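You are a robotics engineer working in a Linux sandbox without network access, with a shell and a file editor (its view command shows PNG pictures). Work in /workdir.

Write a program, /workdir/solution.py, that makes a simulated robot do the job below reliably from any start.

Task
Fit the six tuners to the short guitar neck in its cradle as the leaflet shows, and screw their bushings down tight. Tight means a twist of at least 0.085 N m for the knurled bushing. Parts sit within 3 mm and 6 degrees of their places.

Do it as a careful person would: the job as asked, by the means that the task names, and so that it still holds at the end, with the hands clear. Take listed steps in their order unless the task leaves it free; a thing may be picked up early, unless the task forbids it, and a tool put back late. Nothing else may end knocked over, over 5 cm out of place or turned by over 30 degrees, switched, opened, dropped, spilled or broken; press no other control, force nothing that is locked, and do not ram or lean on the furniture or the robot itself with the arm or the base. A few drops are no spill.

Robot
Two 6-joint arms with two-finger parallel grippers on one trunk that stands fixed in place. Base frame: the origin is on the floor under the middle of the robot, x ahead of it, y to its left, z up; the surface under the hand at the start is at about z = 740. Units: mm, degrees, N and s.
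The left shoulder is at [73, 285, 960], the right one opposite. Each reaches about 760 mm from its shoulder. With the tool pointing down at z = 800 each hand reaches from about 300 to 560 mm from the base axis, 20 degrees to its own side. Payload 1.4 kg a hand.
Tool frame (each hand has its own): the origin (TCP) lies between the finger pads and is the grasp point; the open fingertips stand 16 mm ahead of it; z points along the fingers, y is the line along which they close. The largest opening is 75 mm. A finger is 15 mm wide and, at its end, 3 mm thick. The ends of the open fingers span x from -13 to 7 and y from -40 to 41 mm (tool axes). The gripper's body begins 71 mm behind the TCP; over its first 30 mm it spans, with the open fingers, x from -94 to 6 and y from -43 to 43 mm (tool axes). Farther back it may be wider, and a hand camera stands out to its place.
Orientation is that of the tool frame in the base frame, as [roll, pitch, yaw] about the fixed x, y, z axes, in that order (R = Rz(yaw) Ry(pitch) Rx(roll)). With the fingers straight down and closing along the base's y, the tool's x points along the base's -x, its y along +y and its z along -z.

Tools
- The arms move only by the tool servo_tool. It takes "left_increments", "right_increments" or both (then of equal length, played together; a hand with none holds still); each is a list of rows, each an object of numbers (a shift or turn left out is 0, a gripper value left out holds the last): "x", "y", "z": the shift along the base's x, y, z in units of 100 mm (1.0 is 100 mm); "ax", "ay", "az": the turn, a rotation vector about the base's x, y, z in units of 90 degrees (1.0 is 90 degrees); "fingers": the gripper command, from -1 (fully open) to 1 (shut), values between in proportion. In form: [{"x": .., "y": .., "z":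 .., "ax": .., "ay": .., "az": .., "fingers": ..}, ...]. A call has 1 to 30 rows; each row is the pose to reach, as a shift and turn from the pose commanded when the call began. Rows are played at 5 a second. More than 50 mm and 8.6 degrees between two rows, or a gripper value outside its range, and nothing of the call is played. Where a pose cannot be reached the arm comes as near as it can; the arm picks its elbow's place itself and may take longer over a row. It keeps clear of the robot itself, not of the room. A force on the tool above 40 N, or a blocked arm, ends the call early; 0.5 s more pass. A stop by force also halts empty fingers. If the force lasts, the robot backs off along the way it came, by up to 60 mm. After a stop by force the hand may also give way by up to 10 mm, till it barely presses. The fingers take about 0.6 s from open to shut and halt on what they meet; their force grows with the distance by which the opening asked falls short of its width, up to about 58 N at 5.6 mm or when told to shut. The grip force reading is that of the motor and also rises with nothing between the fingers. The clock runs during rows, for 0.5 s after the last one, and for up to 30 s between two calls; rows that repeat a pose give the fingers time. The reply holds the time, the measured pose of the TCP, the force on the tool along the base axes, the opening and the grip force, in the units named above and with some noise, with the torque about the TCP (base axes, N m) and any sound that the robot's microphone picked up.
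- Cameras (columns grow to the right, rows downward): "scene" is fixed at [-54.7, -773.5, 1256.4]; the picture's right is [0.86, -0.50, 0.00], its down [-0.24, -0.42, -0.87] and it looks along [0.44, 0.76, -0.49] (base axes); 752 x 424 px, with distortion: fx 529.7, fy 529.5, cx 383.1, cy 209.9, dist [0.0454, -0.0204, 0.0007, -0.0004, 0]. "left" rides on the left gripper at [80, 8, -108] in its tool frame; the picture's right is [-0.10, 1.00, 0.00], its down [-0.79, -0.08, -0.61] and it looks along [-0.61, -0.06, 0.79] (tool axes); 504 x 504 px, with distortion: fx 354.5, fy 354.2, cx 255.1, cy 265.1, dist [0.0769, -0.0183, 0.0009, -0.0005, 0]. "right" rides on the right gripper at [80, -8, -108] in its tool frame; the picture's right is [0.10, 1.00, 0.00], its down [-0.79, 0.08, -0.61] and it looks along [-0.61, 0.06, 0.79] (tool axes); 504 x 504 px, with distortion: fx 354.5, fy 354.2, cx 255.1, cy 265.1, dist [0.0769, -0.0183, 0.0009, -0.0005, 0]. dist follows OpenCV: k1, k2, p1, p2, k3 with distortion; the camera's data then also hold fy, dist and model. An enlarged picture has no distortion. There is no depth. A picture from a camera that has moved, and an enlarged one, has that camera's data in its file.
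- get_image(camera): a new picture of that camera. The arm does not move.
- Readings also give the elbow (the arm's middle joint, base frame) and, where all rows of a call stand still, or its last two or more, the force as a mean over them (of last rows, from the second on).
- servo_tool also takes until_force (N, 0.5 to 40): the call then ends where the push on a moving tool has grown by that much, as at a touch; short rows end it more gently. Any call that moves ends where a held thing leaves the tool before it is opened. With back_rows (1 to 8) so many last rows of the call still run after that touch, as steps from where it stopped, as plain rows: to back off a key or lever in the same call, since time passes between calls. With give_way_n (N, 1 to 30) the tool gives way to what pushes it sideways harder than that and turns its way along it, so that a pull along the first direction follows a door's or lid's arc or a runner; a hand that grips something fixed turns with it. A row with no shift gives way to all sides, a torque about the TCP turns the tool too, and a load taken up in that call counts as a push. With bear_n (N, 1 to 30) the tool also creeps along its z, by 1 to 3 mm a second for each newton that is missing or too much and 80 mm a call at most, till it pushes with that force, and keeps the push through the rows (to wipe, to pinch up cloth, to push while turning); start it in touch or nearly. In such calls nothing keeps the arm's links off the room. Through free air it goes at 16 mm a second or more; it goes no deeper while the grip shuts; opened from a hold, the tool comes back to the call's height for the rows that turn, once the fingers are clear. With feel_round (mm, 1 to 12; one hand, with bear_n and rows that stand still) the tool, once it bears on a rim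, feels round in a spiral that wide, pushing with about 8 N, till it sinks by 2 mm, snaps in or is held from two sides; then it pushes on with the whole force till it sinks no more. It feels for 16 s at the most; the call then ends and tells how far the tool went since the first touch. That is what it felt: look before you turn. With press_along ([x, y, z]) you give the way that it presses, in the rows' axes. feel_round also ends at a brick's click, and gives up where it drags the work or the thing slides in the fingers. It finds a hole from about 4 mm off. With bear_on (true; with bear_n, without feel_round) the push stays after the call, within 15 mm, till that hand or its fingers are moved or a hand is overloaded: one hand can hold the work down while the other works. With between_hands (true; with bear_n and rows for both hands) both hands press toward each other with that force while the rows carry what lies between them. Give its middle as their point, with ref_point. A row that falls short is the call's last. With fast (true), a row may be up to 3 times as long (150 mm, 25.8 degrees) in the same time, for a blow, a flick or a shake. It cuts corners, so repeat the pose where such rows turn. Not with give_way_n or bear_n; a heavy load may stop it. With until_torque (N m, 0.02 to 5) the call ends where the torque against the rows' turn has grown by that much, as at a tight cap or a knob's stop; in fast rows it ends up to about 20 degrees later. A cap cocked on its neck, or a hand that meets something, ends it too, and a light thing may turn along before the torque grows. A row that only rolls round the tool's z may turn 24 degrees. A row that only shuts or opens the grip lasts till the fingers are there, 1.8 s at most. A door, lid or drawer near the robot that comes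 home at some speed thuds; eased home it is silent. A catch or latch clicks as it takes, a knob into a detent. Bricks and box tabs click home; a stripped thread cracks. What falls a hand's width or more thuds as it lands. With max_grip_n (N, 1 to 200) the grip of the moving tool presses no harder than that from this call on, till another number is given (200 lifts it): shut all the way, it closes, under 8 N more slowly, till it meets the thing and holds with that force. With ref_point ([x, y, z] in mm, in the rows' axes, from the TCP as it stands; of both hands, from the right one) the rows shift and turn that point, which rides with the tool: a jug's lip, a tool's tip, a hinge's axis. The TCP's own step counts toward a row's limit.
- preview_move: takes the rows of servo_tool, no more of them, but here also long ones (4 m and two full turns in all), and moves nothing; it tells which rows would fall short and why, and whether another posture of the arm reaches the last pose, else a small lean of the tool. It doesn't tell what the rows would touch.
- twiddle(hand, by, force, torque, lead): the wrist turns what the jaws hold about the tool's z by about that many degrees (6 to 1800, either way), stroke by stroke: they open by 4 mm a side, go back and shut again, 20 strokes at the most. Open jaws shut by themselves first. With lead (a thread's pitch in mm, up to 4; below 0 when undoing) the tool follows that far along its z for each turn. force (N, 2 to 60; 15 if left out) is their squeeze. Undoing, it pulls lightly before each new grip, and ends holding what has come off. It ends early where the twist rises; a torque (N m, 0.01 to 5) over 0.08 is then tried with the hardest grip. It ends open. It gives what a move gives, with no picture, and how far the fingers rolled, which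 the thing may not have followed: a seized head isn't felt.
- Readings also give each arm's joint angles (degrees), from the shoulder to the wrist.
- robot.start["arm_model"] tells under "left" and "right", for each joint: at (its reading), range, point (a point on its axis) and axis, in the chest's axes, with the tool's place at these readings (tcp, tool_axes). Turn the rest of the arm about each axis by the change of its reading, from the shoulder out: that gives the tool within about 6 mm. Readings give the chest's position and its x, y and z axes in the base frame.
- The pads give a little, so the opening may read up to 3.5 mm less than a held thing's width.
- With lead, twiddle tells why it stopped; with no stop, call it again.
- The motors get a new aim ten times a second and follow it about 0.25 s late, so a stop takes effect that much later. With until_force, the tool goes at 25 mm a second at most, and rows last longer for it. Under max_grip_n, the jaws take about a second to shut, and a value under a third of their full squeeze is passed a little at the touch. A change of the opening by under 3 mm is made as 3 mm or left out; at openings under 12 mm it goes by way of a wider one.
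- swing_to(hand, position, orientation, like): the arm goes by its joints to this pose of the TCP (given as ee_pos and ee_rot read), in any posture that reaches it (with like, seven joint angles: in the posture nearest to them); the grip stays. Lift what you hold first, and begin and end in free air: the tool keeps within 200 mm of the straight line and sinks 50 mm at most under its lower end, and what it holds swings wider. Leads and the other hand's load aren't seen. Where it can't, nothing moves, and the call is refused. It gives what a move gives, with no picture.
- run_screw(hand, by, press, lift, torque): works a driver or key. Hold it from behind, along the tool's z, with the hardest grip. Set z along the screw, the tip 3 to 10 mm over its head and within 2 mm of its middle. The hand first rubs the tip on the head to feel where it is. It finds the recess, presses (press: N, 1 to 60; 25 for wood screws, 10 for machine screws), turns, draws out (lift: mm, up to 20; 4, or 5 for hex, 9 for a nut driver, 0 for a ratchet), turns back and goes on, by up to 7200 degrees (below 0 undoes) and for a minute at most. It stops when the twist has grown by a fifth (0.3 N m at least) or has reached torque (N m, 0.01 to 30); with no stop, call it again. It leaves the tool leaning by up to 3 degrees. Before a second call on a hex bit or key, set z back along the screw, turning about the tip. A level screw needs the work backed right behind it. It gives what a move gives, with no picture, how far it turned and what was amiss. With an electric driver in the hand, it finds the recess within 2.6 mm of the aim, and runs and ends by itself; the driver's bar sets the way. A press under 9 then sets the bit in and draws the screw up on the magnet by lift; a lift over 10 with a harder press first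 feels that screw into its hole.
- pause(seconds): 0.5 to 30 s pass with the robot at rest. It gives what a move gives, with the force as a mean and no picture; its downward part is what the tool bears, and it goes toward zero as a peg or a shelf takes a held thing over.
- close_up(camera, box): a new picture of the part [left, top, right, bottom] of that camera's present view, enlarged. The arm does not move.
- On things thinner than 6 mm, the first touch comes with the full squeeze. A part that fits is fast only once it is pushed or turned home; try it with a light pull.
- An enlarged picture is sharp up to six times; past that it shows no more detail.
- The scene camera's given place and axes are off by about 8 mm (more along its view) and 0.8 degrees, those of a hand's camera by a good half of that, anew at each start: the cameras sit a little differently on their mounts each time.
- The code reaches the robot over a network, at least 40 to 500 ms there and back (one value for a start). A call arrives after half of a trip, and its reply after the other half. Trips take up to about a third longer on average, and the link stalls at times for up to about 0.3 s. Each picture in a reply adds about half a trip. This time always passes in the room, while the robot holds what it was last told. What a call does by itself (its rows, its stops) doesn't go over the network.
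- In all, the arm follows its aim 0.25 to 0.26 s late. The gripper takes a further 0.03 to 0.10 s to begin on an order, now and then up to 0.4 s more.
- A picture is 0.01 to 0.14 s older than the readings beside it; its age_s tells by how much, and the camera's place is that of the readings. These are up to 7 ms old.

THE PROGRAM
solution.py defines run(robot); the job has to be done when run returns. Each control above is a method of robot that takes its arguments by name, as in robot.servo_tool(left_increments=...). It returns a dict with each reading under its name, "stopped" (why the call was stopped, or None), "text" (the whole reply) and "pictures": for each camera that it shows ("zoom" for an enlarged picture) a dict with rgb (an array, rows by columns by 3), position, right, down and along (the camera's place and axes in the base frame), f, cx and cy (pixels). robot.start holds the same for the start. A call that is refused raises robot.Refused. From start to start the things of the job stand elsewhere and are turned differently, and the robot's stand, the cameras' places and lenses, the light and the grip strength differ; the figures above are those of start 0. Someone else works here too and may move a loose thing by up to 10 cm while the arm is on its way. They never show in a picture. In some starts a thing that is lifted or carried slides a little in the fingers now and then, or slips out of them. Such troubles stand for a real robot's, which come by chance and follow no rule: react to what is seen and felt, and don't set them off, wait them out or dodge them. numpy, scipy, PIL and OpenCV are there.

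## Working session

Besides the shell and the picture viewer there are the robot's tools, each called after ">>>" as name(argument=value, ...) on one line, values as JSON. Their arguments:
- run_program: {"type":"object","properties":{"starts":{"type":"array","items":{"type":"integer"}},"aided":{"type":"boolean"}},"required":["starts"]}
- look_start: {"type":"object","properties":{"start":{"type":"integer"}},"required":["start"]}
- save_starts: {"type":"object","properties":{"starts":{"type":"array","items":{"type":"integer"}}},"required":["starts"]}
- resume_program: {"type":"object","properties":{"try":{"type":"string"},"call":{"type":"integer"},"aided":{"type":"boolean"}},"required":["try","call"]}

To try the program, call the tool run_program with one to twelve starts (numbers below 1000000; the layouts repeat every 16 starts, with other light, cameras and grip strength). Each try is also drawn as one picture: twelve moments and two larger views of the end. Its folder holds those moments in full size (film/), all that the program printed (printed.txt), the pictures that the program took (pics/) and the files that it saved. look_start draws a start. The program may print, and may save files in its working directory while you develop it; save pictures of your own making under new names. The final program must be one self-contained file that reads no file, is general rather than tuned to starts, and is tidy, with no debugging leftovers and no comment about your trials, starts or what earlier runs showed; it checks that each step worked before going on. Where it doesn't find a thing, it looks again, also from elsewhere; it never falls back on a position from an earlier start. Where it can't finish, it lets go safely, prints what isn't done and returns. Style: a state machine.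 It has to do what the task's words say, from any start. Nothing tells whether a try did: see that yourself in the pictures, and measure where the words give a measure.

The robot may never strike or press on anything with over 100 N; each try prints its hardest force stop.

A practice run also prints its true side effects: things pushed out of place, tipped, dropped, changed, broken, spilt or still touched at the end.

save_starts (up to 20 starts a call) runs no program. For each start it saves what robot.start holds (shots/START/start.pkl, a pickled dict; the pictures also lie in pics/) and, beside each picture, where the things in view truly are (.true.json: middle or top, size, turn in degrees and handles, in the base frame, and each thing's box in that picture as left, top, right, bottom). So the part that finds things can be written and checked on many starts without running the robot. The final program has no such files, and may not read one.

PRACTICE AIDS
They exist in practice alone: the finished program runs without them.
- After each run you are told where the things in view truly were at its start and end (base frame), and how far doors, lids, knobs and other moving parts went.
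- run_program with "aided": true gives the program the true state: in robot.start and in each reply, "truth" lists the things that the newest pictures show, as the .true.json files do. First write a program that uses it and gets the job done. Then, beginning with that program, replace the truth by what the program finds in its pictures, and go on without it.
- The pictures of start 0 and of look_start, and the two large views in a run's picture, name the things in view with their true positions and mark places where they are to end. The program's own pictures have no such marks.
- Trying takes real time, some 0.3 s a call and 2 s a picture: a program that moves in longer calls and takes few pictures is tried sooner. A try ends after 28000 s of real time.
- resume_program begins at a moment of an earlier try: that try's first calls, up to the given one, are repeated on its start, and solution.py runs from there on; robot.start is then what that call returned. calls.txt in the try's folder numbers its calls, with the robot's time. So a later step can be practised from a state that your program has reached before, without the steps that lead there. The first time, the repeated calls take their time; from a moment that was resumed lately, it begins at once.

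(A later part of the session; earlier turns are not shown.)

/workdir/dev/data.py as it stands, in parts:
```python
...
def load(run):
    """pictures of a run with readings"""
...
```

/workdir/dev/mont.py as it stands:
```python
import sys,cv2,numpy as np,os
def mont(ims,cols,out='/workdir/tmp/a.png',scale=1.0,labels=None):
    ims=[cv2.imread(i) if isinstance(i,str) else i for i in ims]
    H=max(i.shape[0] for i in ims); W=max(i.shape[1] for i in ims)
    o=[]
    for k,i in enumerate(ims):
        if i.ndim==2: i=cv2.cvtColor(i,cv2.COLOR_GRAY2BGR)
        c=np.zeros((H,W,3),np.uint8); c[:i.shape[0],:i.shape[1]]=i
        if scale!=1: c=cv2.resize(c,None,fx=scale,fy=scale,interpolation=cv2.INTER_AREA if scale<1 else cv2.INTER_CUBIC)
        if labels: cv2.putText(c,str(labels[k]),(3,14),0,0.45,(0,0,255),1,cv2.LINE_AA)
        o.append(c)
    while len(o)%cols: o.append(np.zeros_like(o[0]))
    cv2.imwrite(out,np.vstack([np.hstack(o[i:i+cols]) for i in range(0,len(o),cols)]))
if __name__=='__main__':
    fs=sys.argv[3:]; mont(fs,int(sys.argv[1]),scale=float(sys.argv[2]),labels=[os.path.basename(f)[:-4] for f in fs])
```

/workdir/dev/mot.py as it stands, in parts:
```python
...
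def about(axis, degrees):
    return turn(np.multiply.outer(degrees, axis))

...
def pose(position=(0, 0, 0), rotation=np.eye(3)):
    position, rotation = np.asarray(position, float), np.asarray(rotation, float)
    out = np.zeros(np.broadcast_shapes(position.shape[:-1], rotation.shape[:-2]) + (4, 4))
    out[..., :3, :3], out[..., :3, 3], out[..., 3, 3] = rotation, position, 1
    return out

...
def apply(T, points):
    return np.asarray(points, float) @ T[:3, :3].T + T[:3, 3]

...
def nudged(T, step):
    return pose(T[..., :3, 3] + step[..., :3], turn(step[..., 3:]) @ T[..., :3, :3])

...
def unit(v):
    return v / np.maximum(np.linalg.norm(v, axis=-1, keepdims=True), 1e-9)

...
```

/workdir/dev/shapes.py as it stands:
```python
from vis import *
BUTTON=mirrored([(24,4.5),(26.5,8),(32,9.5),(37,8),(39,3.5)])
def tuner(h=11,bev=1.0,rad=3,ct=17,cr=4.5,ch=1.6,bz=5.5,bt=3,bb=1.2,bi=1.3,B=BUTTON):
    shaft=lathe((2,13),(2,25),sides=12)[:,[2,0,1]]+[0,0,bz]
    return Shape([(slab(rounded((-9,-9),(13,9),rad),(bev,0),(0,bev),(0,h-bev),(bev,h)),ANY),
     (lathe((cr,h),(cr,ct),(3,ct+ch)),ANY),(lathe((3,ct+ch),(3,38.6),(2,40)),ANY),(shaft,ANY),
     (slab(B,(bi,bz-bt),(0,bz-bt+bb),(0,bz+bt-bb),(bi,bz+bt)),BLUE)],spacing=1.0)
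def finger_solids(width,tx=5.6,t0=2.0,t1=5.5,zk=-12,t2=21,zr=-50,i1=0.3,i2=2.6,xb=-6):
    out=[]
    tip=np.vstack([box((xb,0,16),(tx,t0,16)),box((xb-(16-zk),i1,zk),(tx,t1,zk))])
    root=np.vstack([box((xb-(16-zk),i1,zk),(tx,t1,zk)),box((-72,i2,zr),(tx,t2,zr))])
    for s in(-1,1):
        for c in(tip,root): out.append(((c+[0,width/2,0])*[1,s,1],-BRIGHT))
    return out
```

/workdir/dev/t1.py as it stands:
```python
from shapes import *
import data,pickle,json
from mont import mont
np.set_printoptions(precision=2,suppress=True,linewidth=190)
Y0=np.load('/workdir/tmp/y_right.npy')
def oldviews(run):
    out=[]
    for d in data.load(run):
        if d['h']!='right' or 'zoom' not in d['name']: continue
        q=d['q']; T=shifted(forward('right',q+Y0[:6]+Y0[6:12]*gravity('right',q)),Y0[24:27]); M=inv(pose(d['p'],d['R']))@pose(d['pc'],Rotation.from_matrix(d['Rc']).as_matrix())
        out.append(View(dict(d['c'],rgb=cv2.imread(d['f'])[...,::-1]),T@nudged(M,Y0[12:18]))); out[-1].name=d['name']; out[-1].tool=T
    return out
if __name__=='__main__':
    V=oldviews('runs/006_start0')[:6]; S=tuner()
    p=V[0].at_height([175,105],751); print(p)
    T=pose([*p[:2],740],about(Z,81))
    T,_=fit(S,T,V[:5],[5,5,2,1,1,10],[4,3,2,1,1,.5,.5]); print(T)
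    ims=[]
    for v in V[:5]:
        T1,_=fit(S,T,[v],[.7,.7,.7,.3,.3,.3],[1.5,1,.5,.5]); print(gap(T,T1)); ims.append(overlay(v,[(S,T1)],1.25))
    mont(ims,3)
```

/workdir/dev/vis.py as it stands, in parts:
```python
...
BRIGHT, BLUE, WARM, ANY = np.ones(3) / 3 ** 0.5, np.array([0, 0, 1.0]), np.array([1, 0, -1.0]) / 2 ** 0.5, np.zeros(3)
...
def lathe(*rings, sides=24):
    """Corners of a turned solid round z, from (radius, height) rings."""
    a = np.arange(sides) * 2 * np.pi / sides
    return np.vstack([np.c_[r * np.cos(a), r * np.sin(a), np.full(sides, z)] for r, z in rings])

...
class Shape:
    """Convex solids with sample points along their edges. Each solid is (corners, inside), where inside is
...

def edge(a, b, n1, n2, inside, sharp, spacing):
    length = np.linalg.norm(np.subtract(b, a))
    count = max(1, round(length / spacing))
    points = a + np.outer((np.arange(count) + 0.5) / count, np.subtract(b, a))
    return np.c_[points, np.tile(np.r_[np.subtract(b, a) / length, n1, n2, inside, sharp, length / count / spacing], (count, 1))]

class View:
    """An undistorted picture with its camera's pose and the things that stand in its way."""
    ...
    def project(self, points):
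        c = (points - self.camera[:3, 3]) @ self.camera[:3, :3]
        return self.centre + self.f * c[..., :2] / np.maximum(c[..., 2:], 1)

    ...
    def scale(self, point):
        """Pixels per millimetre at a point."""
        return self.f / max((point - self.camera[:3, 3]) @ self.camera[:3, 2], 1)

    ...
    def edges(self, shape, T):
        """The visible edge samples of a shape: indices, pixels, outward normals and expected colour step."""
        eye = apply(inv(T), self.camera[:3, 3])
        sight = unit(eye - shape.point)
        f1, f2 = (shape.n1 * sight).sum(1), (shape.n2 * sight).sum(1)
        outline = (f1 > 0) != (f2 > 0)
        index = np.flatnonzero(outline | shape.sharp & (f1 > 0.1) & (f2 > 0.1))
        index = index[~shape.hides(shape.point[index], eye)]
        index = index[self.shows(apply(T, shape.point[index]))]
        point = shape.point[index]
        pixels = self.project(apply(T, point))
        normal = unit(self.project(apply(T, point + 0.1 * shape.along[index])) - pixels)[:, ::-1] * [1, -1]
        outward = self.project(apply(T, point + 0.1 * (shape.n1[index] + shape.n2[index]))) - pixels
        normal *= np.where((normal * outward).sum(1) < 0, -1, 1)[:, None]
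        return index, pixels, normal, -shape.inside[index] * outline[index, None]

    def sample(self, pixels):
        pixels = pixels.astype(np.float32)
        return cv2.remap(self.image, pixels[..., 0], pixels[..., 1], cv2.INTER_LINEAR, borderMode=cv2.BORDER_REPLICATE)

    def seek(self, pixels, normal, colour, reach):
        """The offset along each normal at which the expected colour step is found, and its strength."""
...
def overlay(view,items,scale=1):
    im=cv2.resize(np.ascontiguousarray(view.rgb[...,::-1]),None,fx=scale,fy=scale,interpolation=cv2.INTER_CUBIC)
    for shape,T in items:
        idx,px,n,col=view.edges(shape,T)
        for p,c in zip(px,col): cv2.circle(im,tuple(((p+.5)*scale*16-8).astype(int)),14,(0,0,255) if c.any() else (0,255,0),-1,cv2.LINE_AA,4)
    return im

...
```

View /workdir/tmp/a.png

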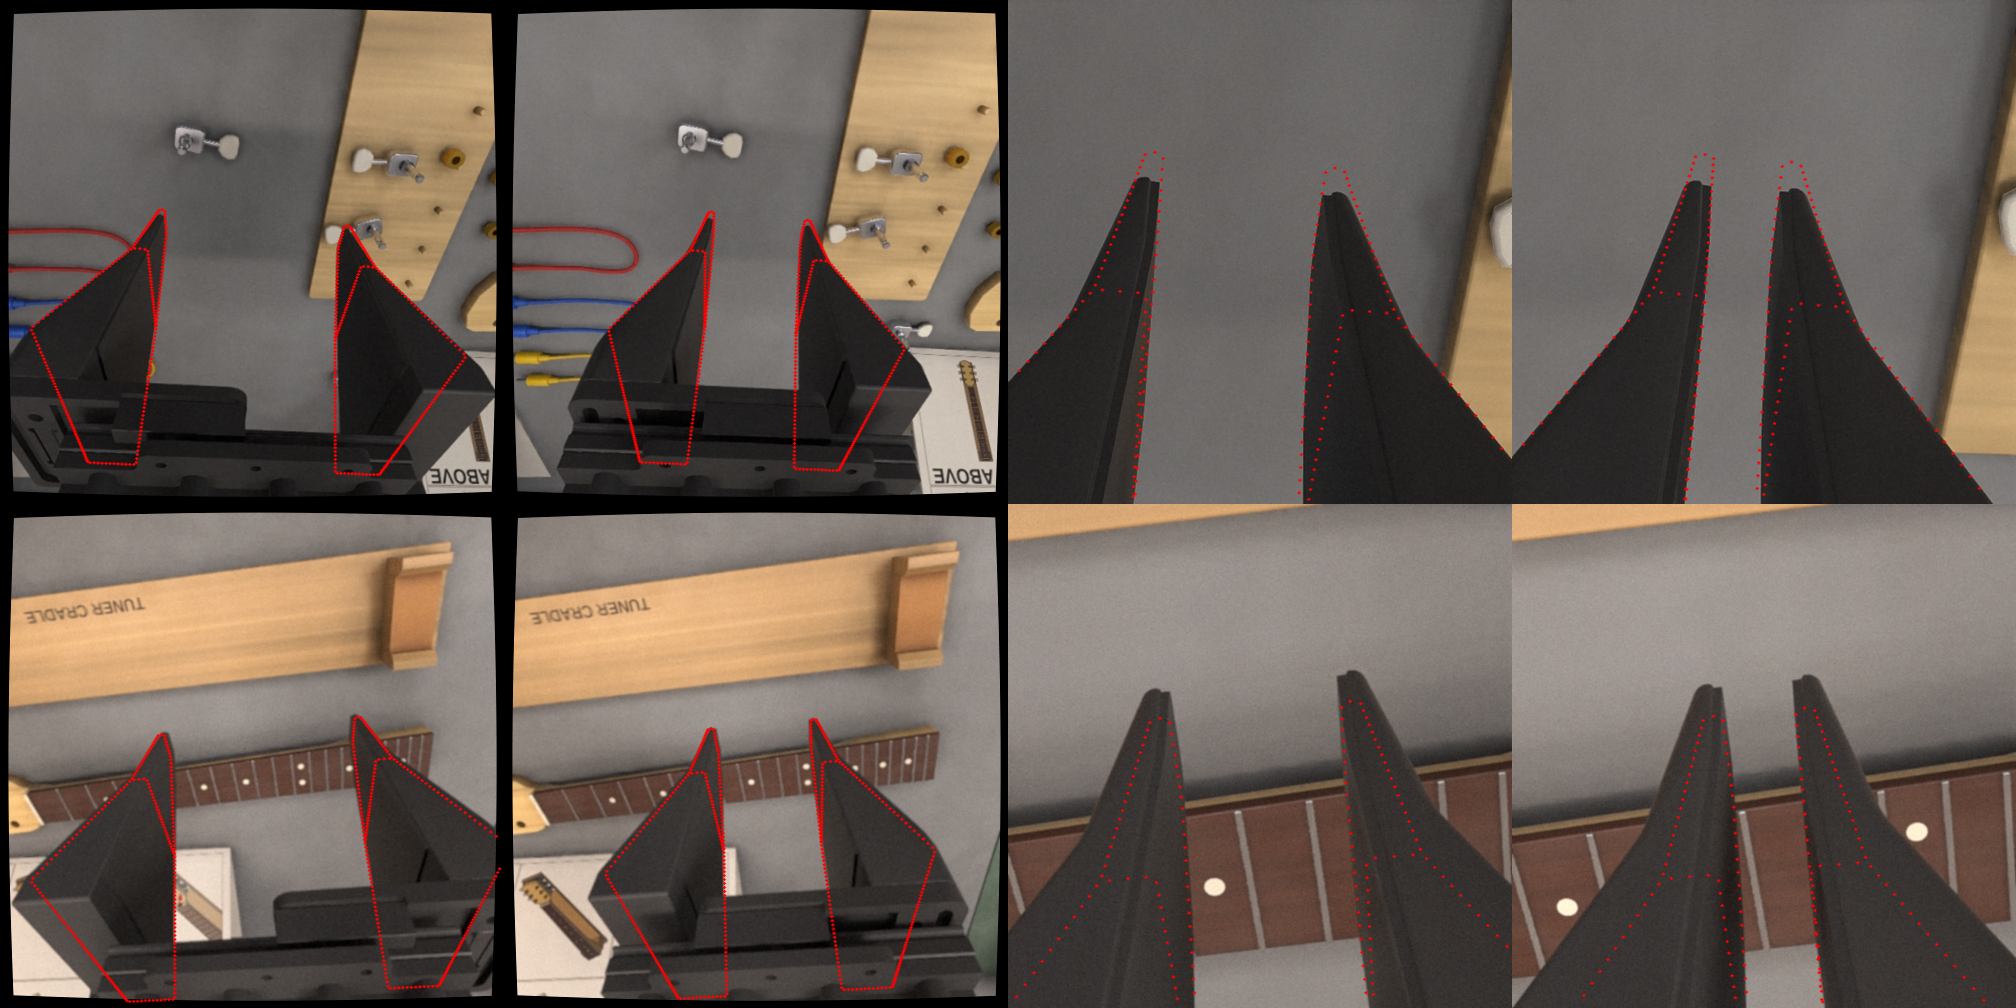

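```bash
cd /workdir; cat > dev/sfit.py <<'EOF'
from t1 import *
from scipy.spatial import cKDTree
def shapefit(make,par,items,reaches,psig,fixed=(),keep=None):
    """items: list of [view,T,spread,key,prior]; make(par,key)->Shape. Joint GN on shape params, poses refit each round."""
    names=[k for k in par if k not in fixed]; par=dict(par)
    for reach in reaches:
        keys=set(i[3] for i in items); S0={k:make(par,k) for k in keys}
        Sp={n:{k:make({**par,n:par[n]+.05},k) for k in keys} for n in names}
        H=np.eye(len(names))/psig**2; g=np.zeros(len(names)); allm=[]
        for it in items:
            vs,T,spread,key,prior=it; Js=[];ms=[];ws=[]
            for v,kk in (vs if isinstance(vs,list) else [(vs,key)]):
                if kk not in S0:
                    S0[kk]=make(par,kk)
                    for n in names: Sp[n][kk]=make({**par,n:par[n]+.05},kk)
                S=S0[kk]; idx,px,nn,col=v.edges(S,T); sc=v.scale(T[:3,3])
                if keep is not None:
                    k=keep(S.point[idx]); idx,px,nn,col=idx[k],px[k],nn[k],col[k]
                if not len(idx): continue
                off,st=v.seek(px,nn,col,max(reach*sc,1.2))
                J=[]
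                for n in names:
                    _,p2,n2,_=v.edges(Sp[n][kk],T); d,j=cKDTree(np.c_[p2,n2*sc*2]).query(np.c_[px,nn*sc*2]); r=((p2[j]-px)*n2[j]).sum(1)/sc/.05; J.append(np.where(np.abs(r)<2,r,0))
                for e in np.eye(6): J.append(((v.project(apply(nudged(T,.01*e),S.point[idx]))-px)*nn).sum(1)/.01/sc)
                Js.append(np.array(J).T); ms.append(off/sc); ws.append(np.clip(st/.8,0,1)**2*S.length[idx]*np.where(col.any(1),1,.4)/(1+(off/sc/reach*3)**2)/reach**2)
            J,m,w=np.vstack(Js),np.concatenate(ms),np.concatenate(ws); allm.append(np.abs(m[w>np.median(w)*.1]))
            A=J.T*w@J; b=J.T*w@m; n=len(names); W=np.diag(1/np.array(spread,float)**2); A[n:,n:]+=W; b[n:]+=W@gap(T,prior)
            K=np.linalg.inv(A[n:,n:]); H+=A[:n,:n]-A[:n,n:]@K@A[n:,:n]; g+=b[:n]-A[:n,n:]@K@b[n:]; it.append((K,A[n:,:n],b[n:]))
        d=np.linalg.solve(H,g)
        for it in items:
            K,A,b=it.pop(); it[1]=nudged(it[1],K@(b-A@d))
        for n,x in zip(names,d): par[n]+=x
        print(reach,'med %.3f'%np.median(np.concatenate(allm)),{k:round(v,2) for k,v in par.items()},flush=True)
    return par
def undist(d):
    im=cv2.imread(d['f'])[...,::-1]; c=dict(d['c'])
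    if 'zoom' not in d['name']:
        K=np.array([[d['K'][0],0,d['K'][2]],[0,d['K'][1],d['K'][3]],[0,0,1]]); K2=K.copy(); K2[1,1]=K[0,0]; im=cv2.undistort(np.ascontiguousarray(im),K,d['dist'],None,K2)
    c['rgb']=im; return c
EOF
cat > dev/t3.py <<'EOF'
from sfit import *
D=data.load('runs/009_start0')
items=[]
def make(p,w): return Shape(finger_solids(w,**p),crease=100,spacing=.7)
for h,dm in(('right',Y0[12:18]),('left',np.array([-1,-3.2,5.2,-0.63,0.24,0.07]))):
    vs=[]
    for d in [d for d in D[:18] if d['h']==h][:7]:
        M=nudged(inv(pose(d['p'],d['R']))@pose(d['pc'],Rotation.from_matrix(d['Rc']).as_matrix()),dm)
        v=View(undist(d),M); vs.append((v,d['r'][h+'_gripper_width']))
    items.append([vs,pose([0,0,0] if h=='right' else [2,0,1]),[5,5,5,.3,.1,.3],vs[0][1],np.eye(4)])
p=dict(tx=5.6,t0=3.,t1=6.5,zk=-12,t2=21,zr=-50,i1=0.3,i2=2.6,xb=-6)
p=shapefit(make,p,items,[4,3,2,1.5,1,1,.6,.6,.4,.4],1.0,fixed=('tx','zr','xb'),keep=lambda P:(P[:,2]>-45)&(np.abs(P[:,2]+12)>2))
for it in items: print(gap(np.eye(4),it[1]))
mont([overlay(it[0][i][0],[(make(p,it[0][i][1]),it[1])]) for it in items for i in(0,2,4,6)],4)
EOF
python3 dev/t3.py
```

```text
4 med 0.675 {'tx': 5.6, 't0': np.float64(2.55), 't1': np.float64(7.56), 'zk': np.float64(-11.65), 't2': np.float64(22.93), 'zr': -50, 'i1': np.float64(0.97), 'i2': np.float64(3.45), 'xb': -6}
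3 med 0.244 {'tx': 5.6, 't0': np.float64(2.59), 't1': np.float64(7.67), 'zk': np.float64(-11.23), 't2': np.float64(23.79), 'zr': -50, 'i1': np.float64(1.03), 'i2': np.float64(4.16), 'xb': -6}
2 med 0.155 {'tx': 5.6, 't0': np.float64(2.68), 't1': np.float64(7.59), 'zk': np.float64(-10.85), 't2': np.float64(23.95), 'zr': -50, 'i1': np.float64(0.98), 'i2': np.float64(4.67), 'xb': -6}
1.5 med 0.141 {'tx': 5.6, 't0': np.float64(2.71), 't1': np.float64(7.54), 'zk': np.float64(-10.65), 't2': np.float64(23.96), 'zr': -50, 'i1': np.float64(0.94), 'i2': np.float64(4.91), 'xb': -6}
1 med 0.137 {'tx': 5.6, 't0': np.float64(2.72), 't1': np.float64(7.5), 'zk': np.float64(-10.54), 't2': np.float64(23.95), 'zr': -50, 'i1': np.float64(0.93), 'i2': np.float64(5.01), 'xb': -6}
1 med 0.137 {'tx': 5.6, 't0': np.float64(2.73), 't1': np.float64(7.48), 'zk': np.float64(-10.5), 't2': np.float64(23.95), 'zr': -50, 'i1': np.float64(0.92), 'i2': np.float64(5.06), 'xb': -6}
0.6 med 0.135 {'tx': 5.6, 't0': np.float64(2.73), 't1': np.float64(7.51), 'zk': np.float64(-10.64), 't2': np.float64(23.93), 'zr': -50, 'i1': np.float64(0.94), 'i2': np.float64(5.09), 'xb': -6}
0.6 med 0.133 {'tx': 5.6, 't0': np.float64(2.73), 't1': np.float64(7.5), 'zk': np.float64(-10.6), 't2': np.float64(23.93), 'zr': -50, 'i1': np.float64(0.94), 'i2': np.float64(5.11), 'xb': -6}
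0.4 med 0.129 {'tx': 5.6, 't0': np.float64(2.74), 't1': np.float64(7.5), 'zk': np.float64(-10.62), 't2': np.float64(23.92), 'zr': -50, 'i1': np.float64(0.95), 'i2': np.float64(5.12), 'xb': -6}
0.4 med 0.127 {'tx': 5.6, 't0': np.float64(2.74), 't1': np.float64(7.5), 'zk': np.float64(-10.63), 't2': np.float64(23.92), 'zr': -50, 'i1': np.float64(0.96), 'i2': np.float64(5.13), 'xb': -6}
[-0.29  0.39 -0.95  0.3  -0.02 -0.41]
[ 0.29  0.3   6.92 -0.04 -0.08  0.16]
```

View /workdir/tmp/a.png

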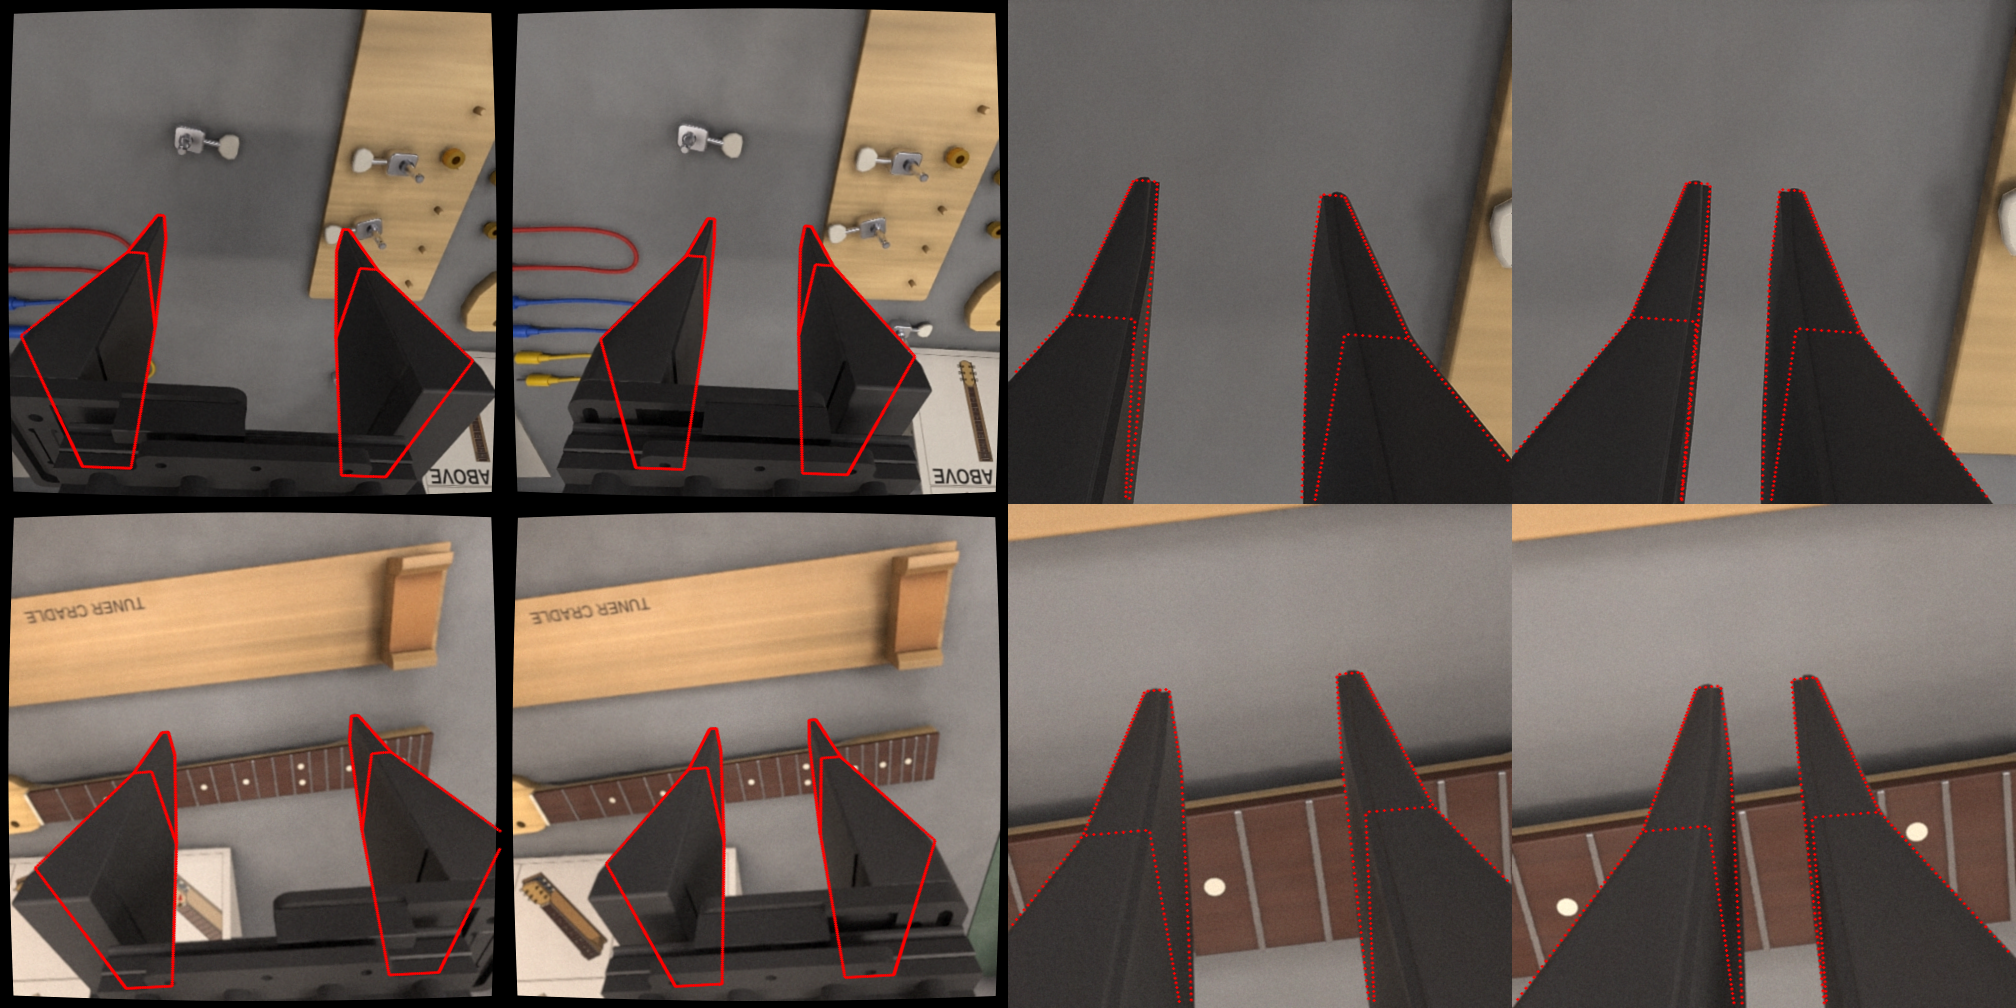

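```bash
cd /workdir
python3 - <<'EOF'
s=open('dev/vis.py').read()
a=s.index('        outward = self.project'); b=s.index('    def sample(')
s=s[:a]+'''        n1, n2, outline = shape.n1[index], shape.n2[index], outline[index, None]
        outward = self.project(apply(T, point + 0.1 * np.where(outline, n1 + n2, n2 - n1))) - pixels
        normal *= np.where((normal * outward).sum(1) < 0, -1, 1)[:, None]
        rise = (n2 - n1) @ T[2, :3]
        shading = np.outer(np.sign(rise) * (np.abs(rise) > 0.5) * shape.inside[index].any(1), BRIGHT)
        return index, pixels, normal, np.where(outline, -shape.inside[index], shading)

'''+s[b:]
s=s.replace('''def edge(a, b,''','''def rim(centre, radius, up, inside=BRIGHT):
    """Edge samples round the mouth of a hole."""
    corners = lathe((radius, 0), sides=24)
    return [edge(centre + a, centre + b, up * Z, -unit(a + b), inside, True, 1.0) for a, b in zip(corners, np.roll(corners, 1, 0))]

def edge(a, b,''')
open('dev/vis.py','w').write(s)
EOF
cat > dev/t4.py <<'EOF'
from sfit import *
V={v.name:v for v in oldviews('runs/006_start0')}
ims=[]
for n in('063_zoom','069_zoom'):
    v=V[n]; g=np.stack(np.meshgrid(np.arange(-100,100,.2),np.arange(-50,50,.2)),-1)
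    T=pose([472+217*np.sin(np.radians(2)),124-217-2,753],about(Z,92)); P=apply(T,np.dstack([g,0*g[...,0]])); uv=v.project(P).astype(np.float32)
    im=cv2.remap(np.ascontiguousarray(v.rgb[...,::-1]),uv[...,0],uv[...,1],1)
    for x in range(0,1000,50): im[::4,x]=(255,0,0); cv2.putText(im,str(x//5-100),(x,12),0,.4,(0,0,255))
    for y in range(0,500,50): im[y,::4]=(255,0,0); cv2.putText(im,str(y//5-50),(0,y),0,.4,(0,0,255))
    ims.append(im)
mont(ims,2)
EOF
python3 dev/t4.py; python3 dev/mont.py 4 0.9 runs/006_start0/pics/{074_left,075_zoom,079_left,080_zoom,084_left,085_zoom,089_left,090_zoom,095_left,096_zoom,100_left,101_zoom}.png; cp tmp/a.png tmp/b.png; python3 dev/t4.py
```

```text
(no output)
```

View /workdir/tmp/a.png

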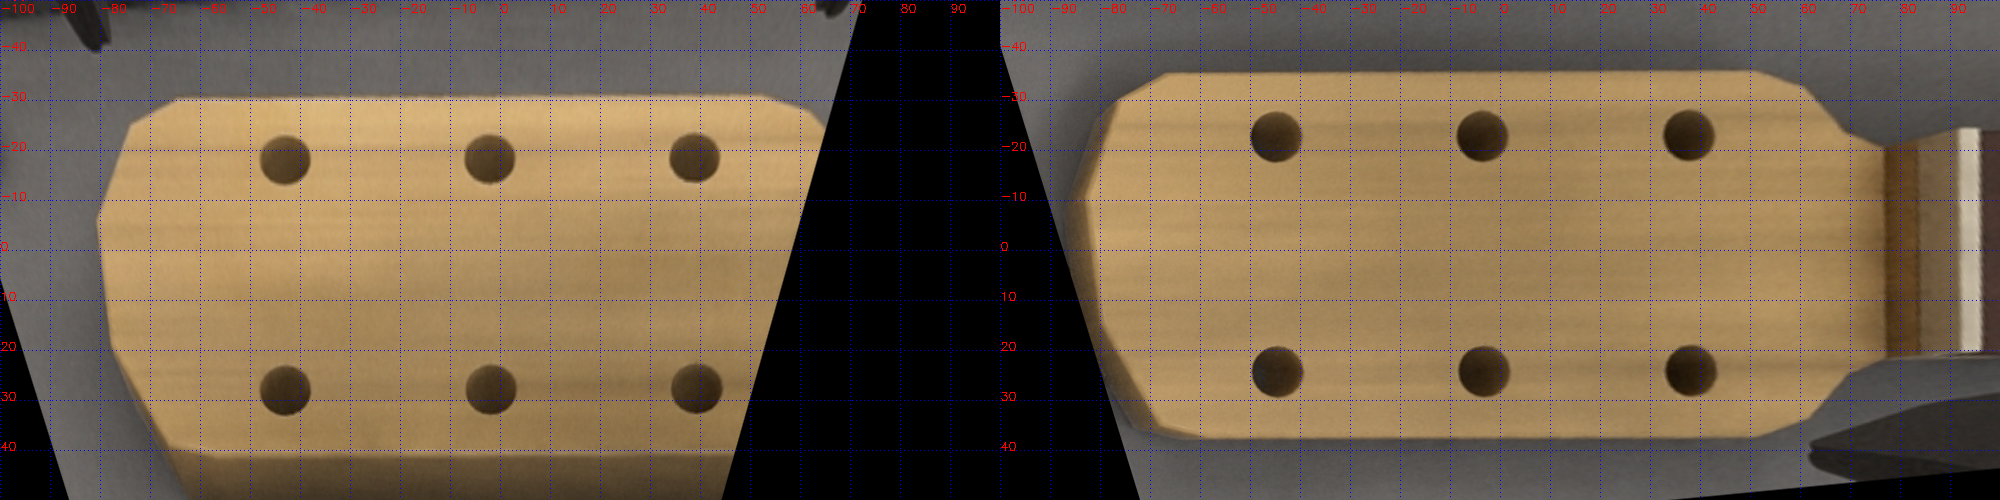

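View /workdir/tmp/b.png

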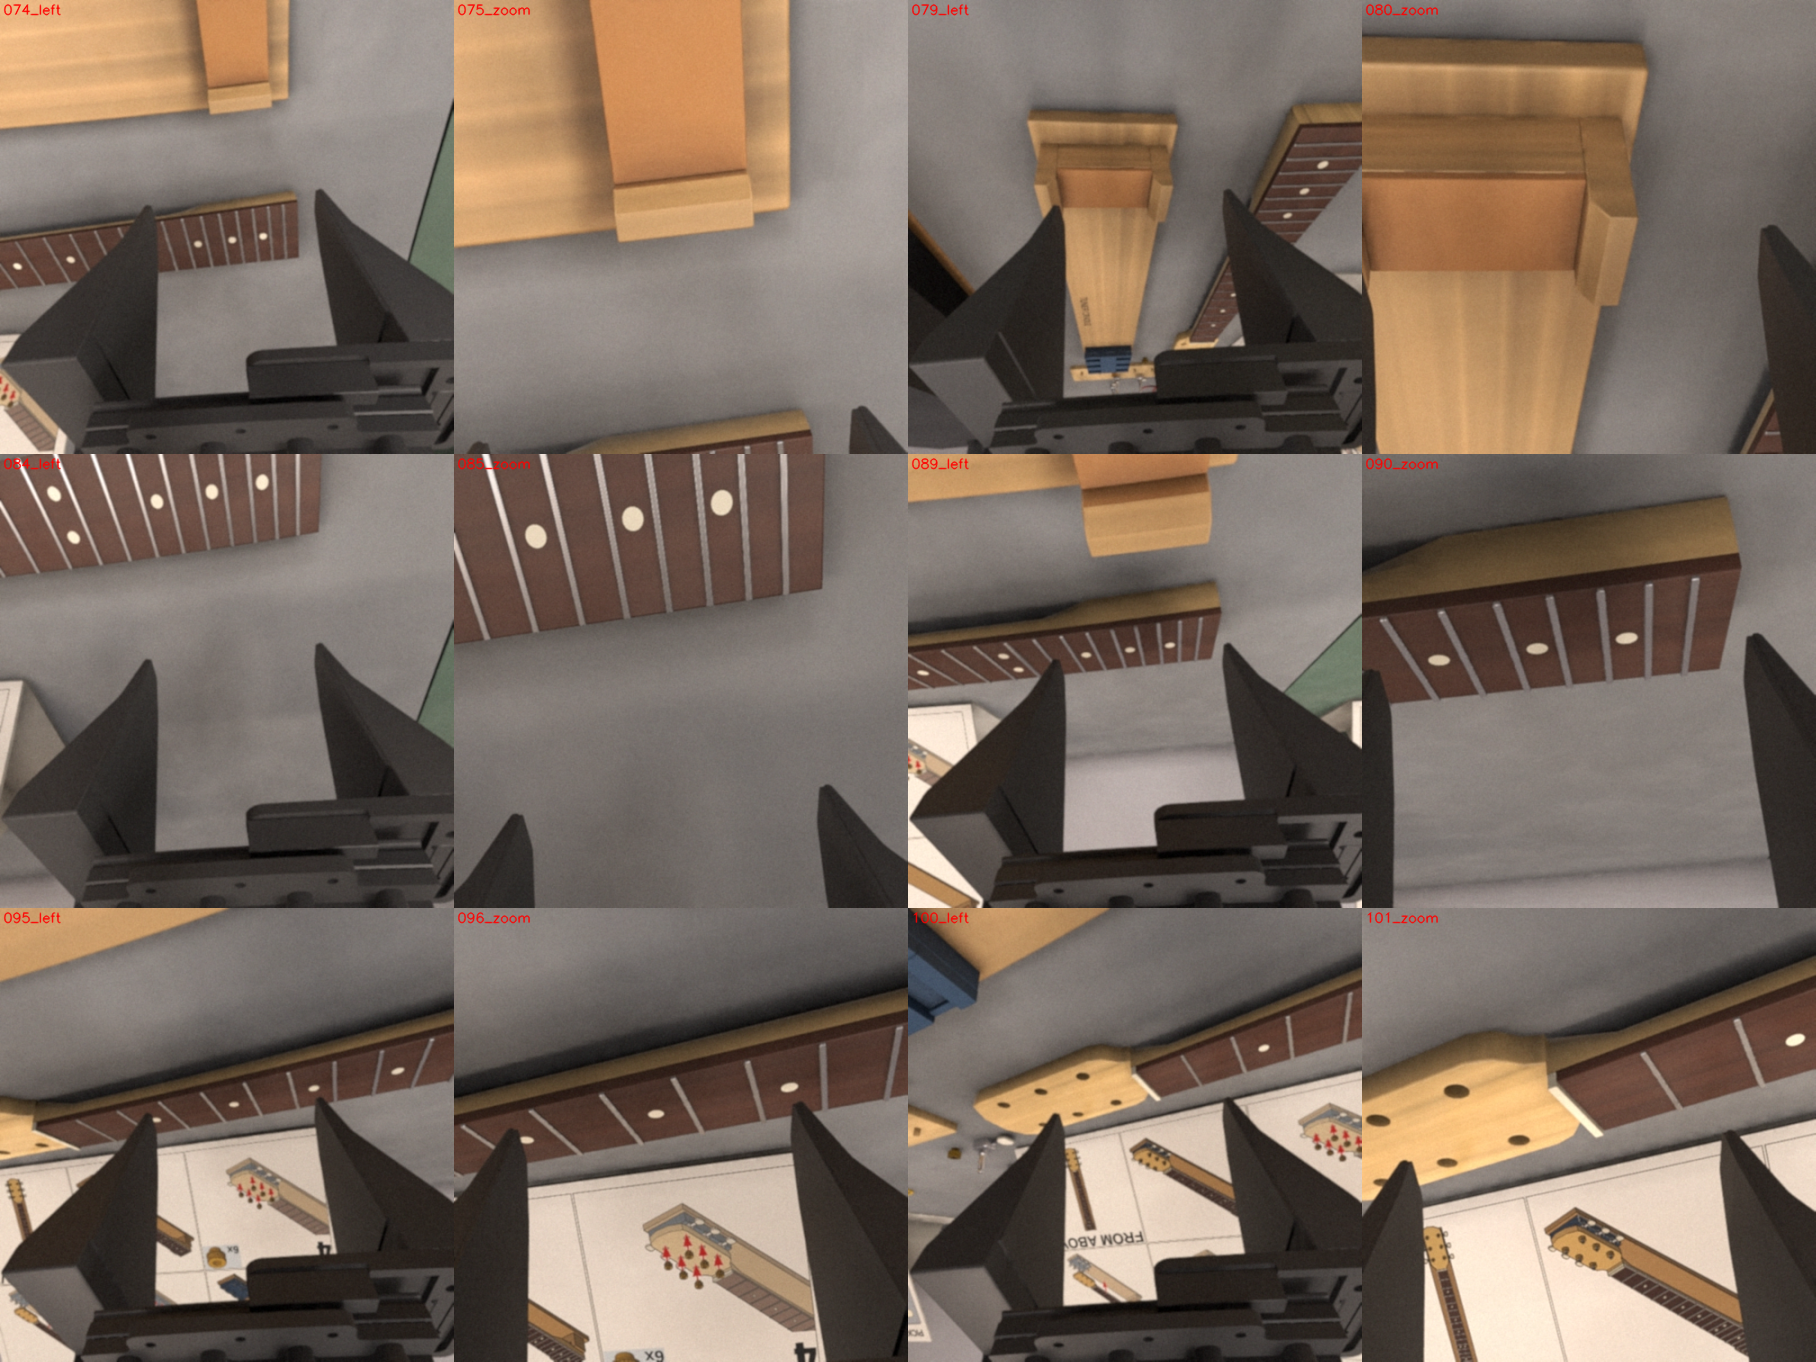

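```bash
cd /workdir; ls; ls dev runs; wc -l dev/*.py
```

```text
dev
pics
runs
shots
solution.py
start0
tmp
dev:
__pycache__
data.py
e1.py
e2.py
e3.py
e4.py
e5.py
e6.py
edge.py
kin.py
mont.py
mot.py
plot.py
rect.py
rect2.py
sfit.py
sfm1.py
sfm2.py
sfm3.py
shapes.py
t1.py
t2.py
t3.py
t4.py
vis.py
xlib.py
xp.py

runs:
002_start1
003_start2
004_start2
005_start0
006_start0
007_start0
008_start0
009_start0
010_start0
011_start0
012_start0
013_start0
014_start0
   24 dev/data.py
   27 dev/e1.py
   26 dev/e2.py
   12 dev/e3.py
   14 dev/e4.py
   38 dev/e5.py
    8 dev/e6.py
   71 dev/edge.py
   32 dev/kin.py
   15 dev/mont.py
  202 dev/mot.py
    8 dev/plot.py
   19 dev/rect.py
   11 dev/rect2.py
   39 dev/sfit.py
   26 dev/sfm1.py
   77 dev/sfm2.py
   39 dev/sfm3.py
   14 dev/shapes.py
   21 dev/t1.py
   16 dev/t2.py
   14 dev/t3.py
   11 dev/t4.py
  173 dev/vis.py
   89 dev/xlib.py
   35 dev/xp.py
 1061 total
```

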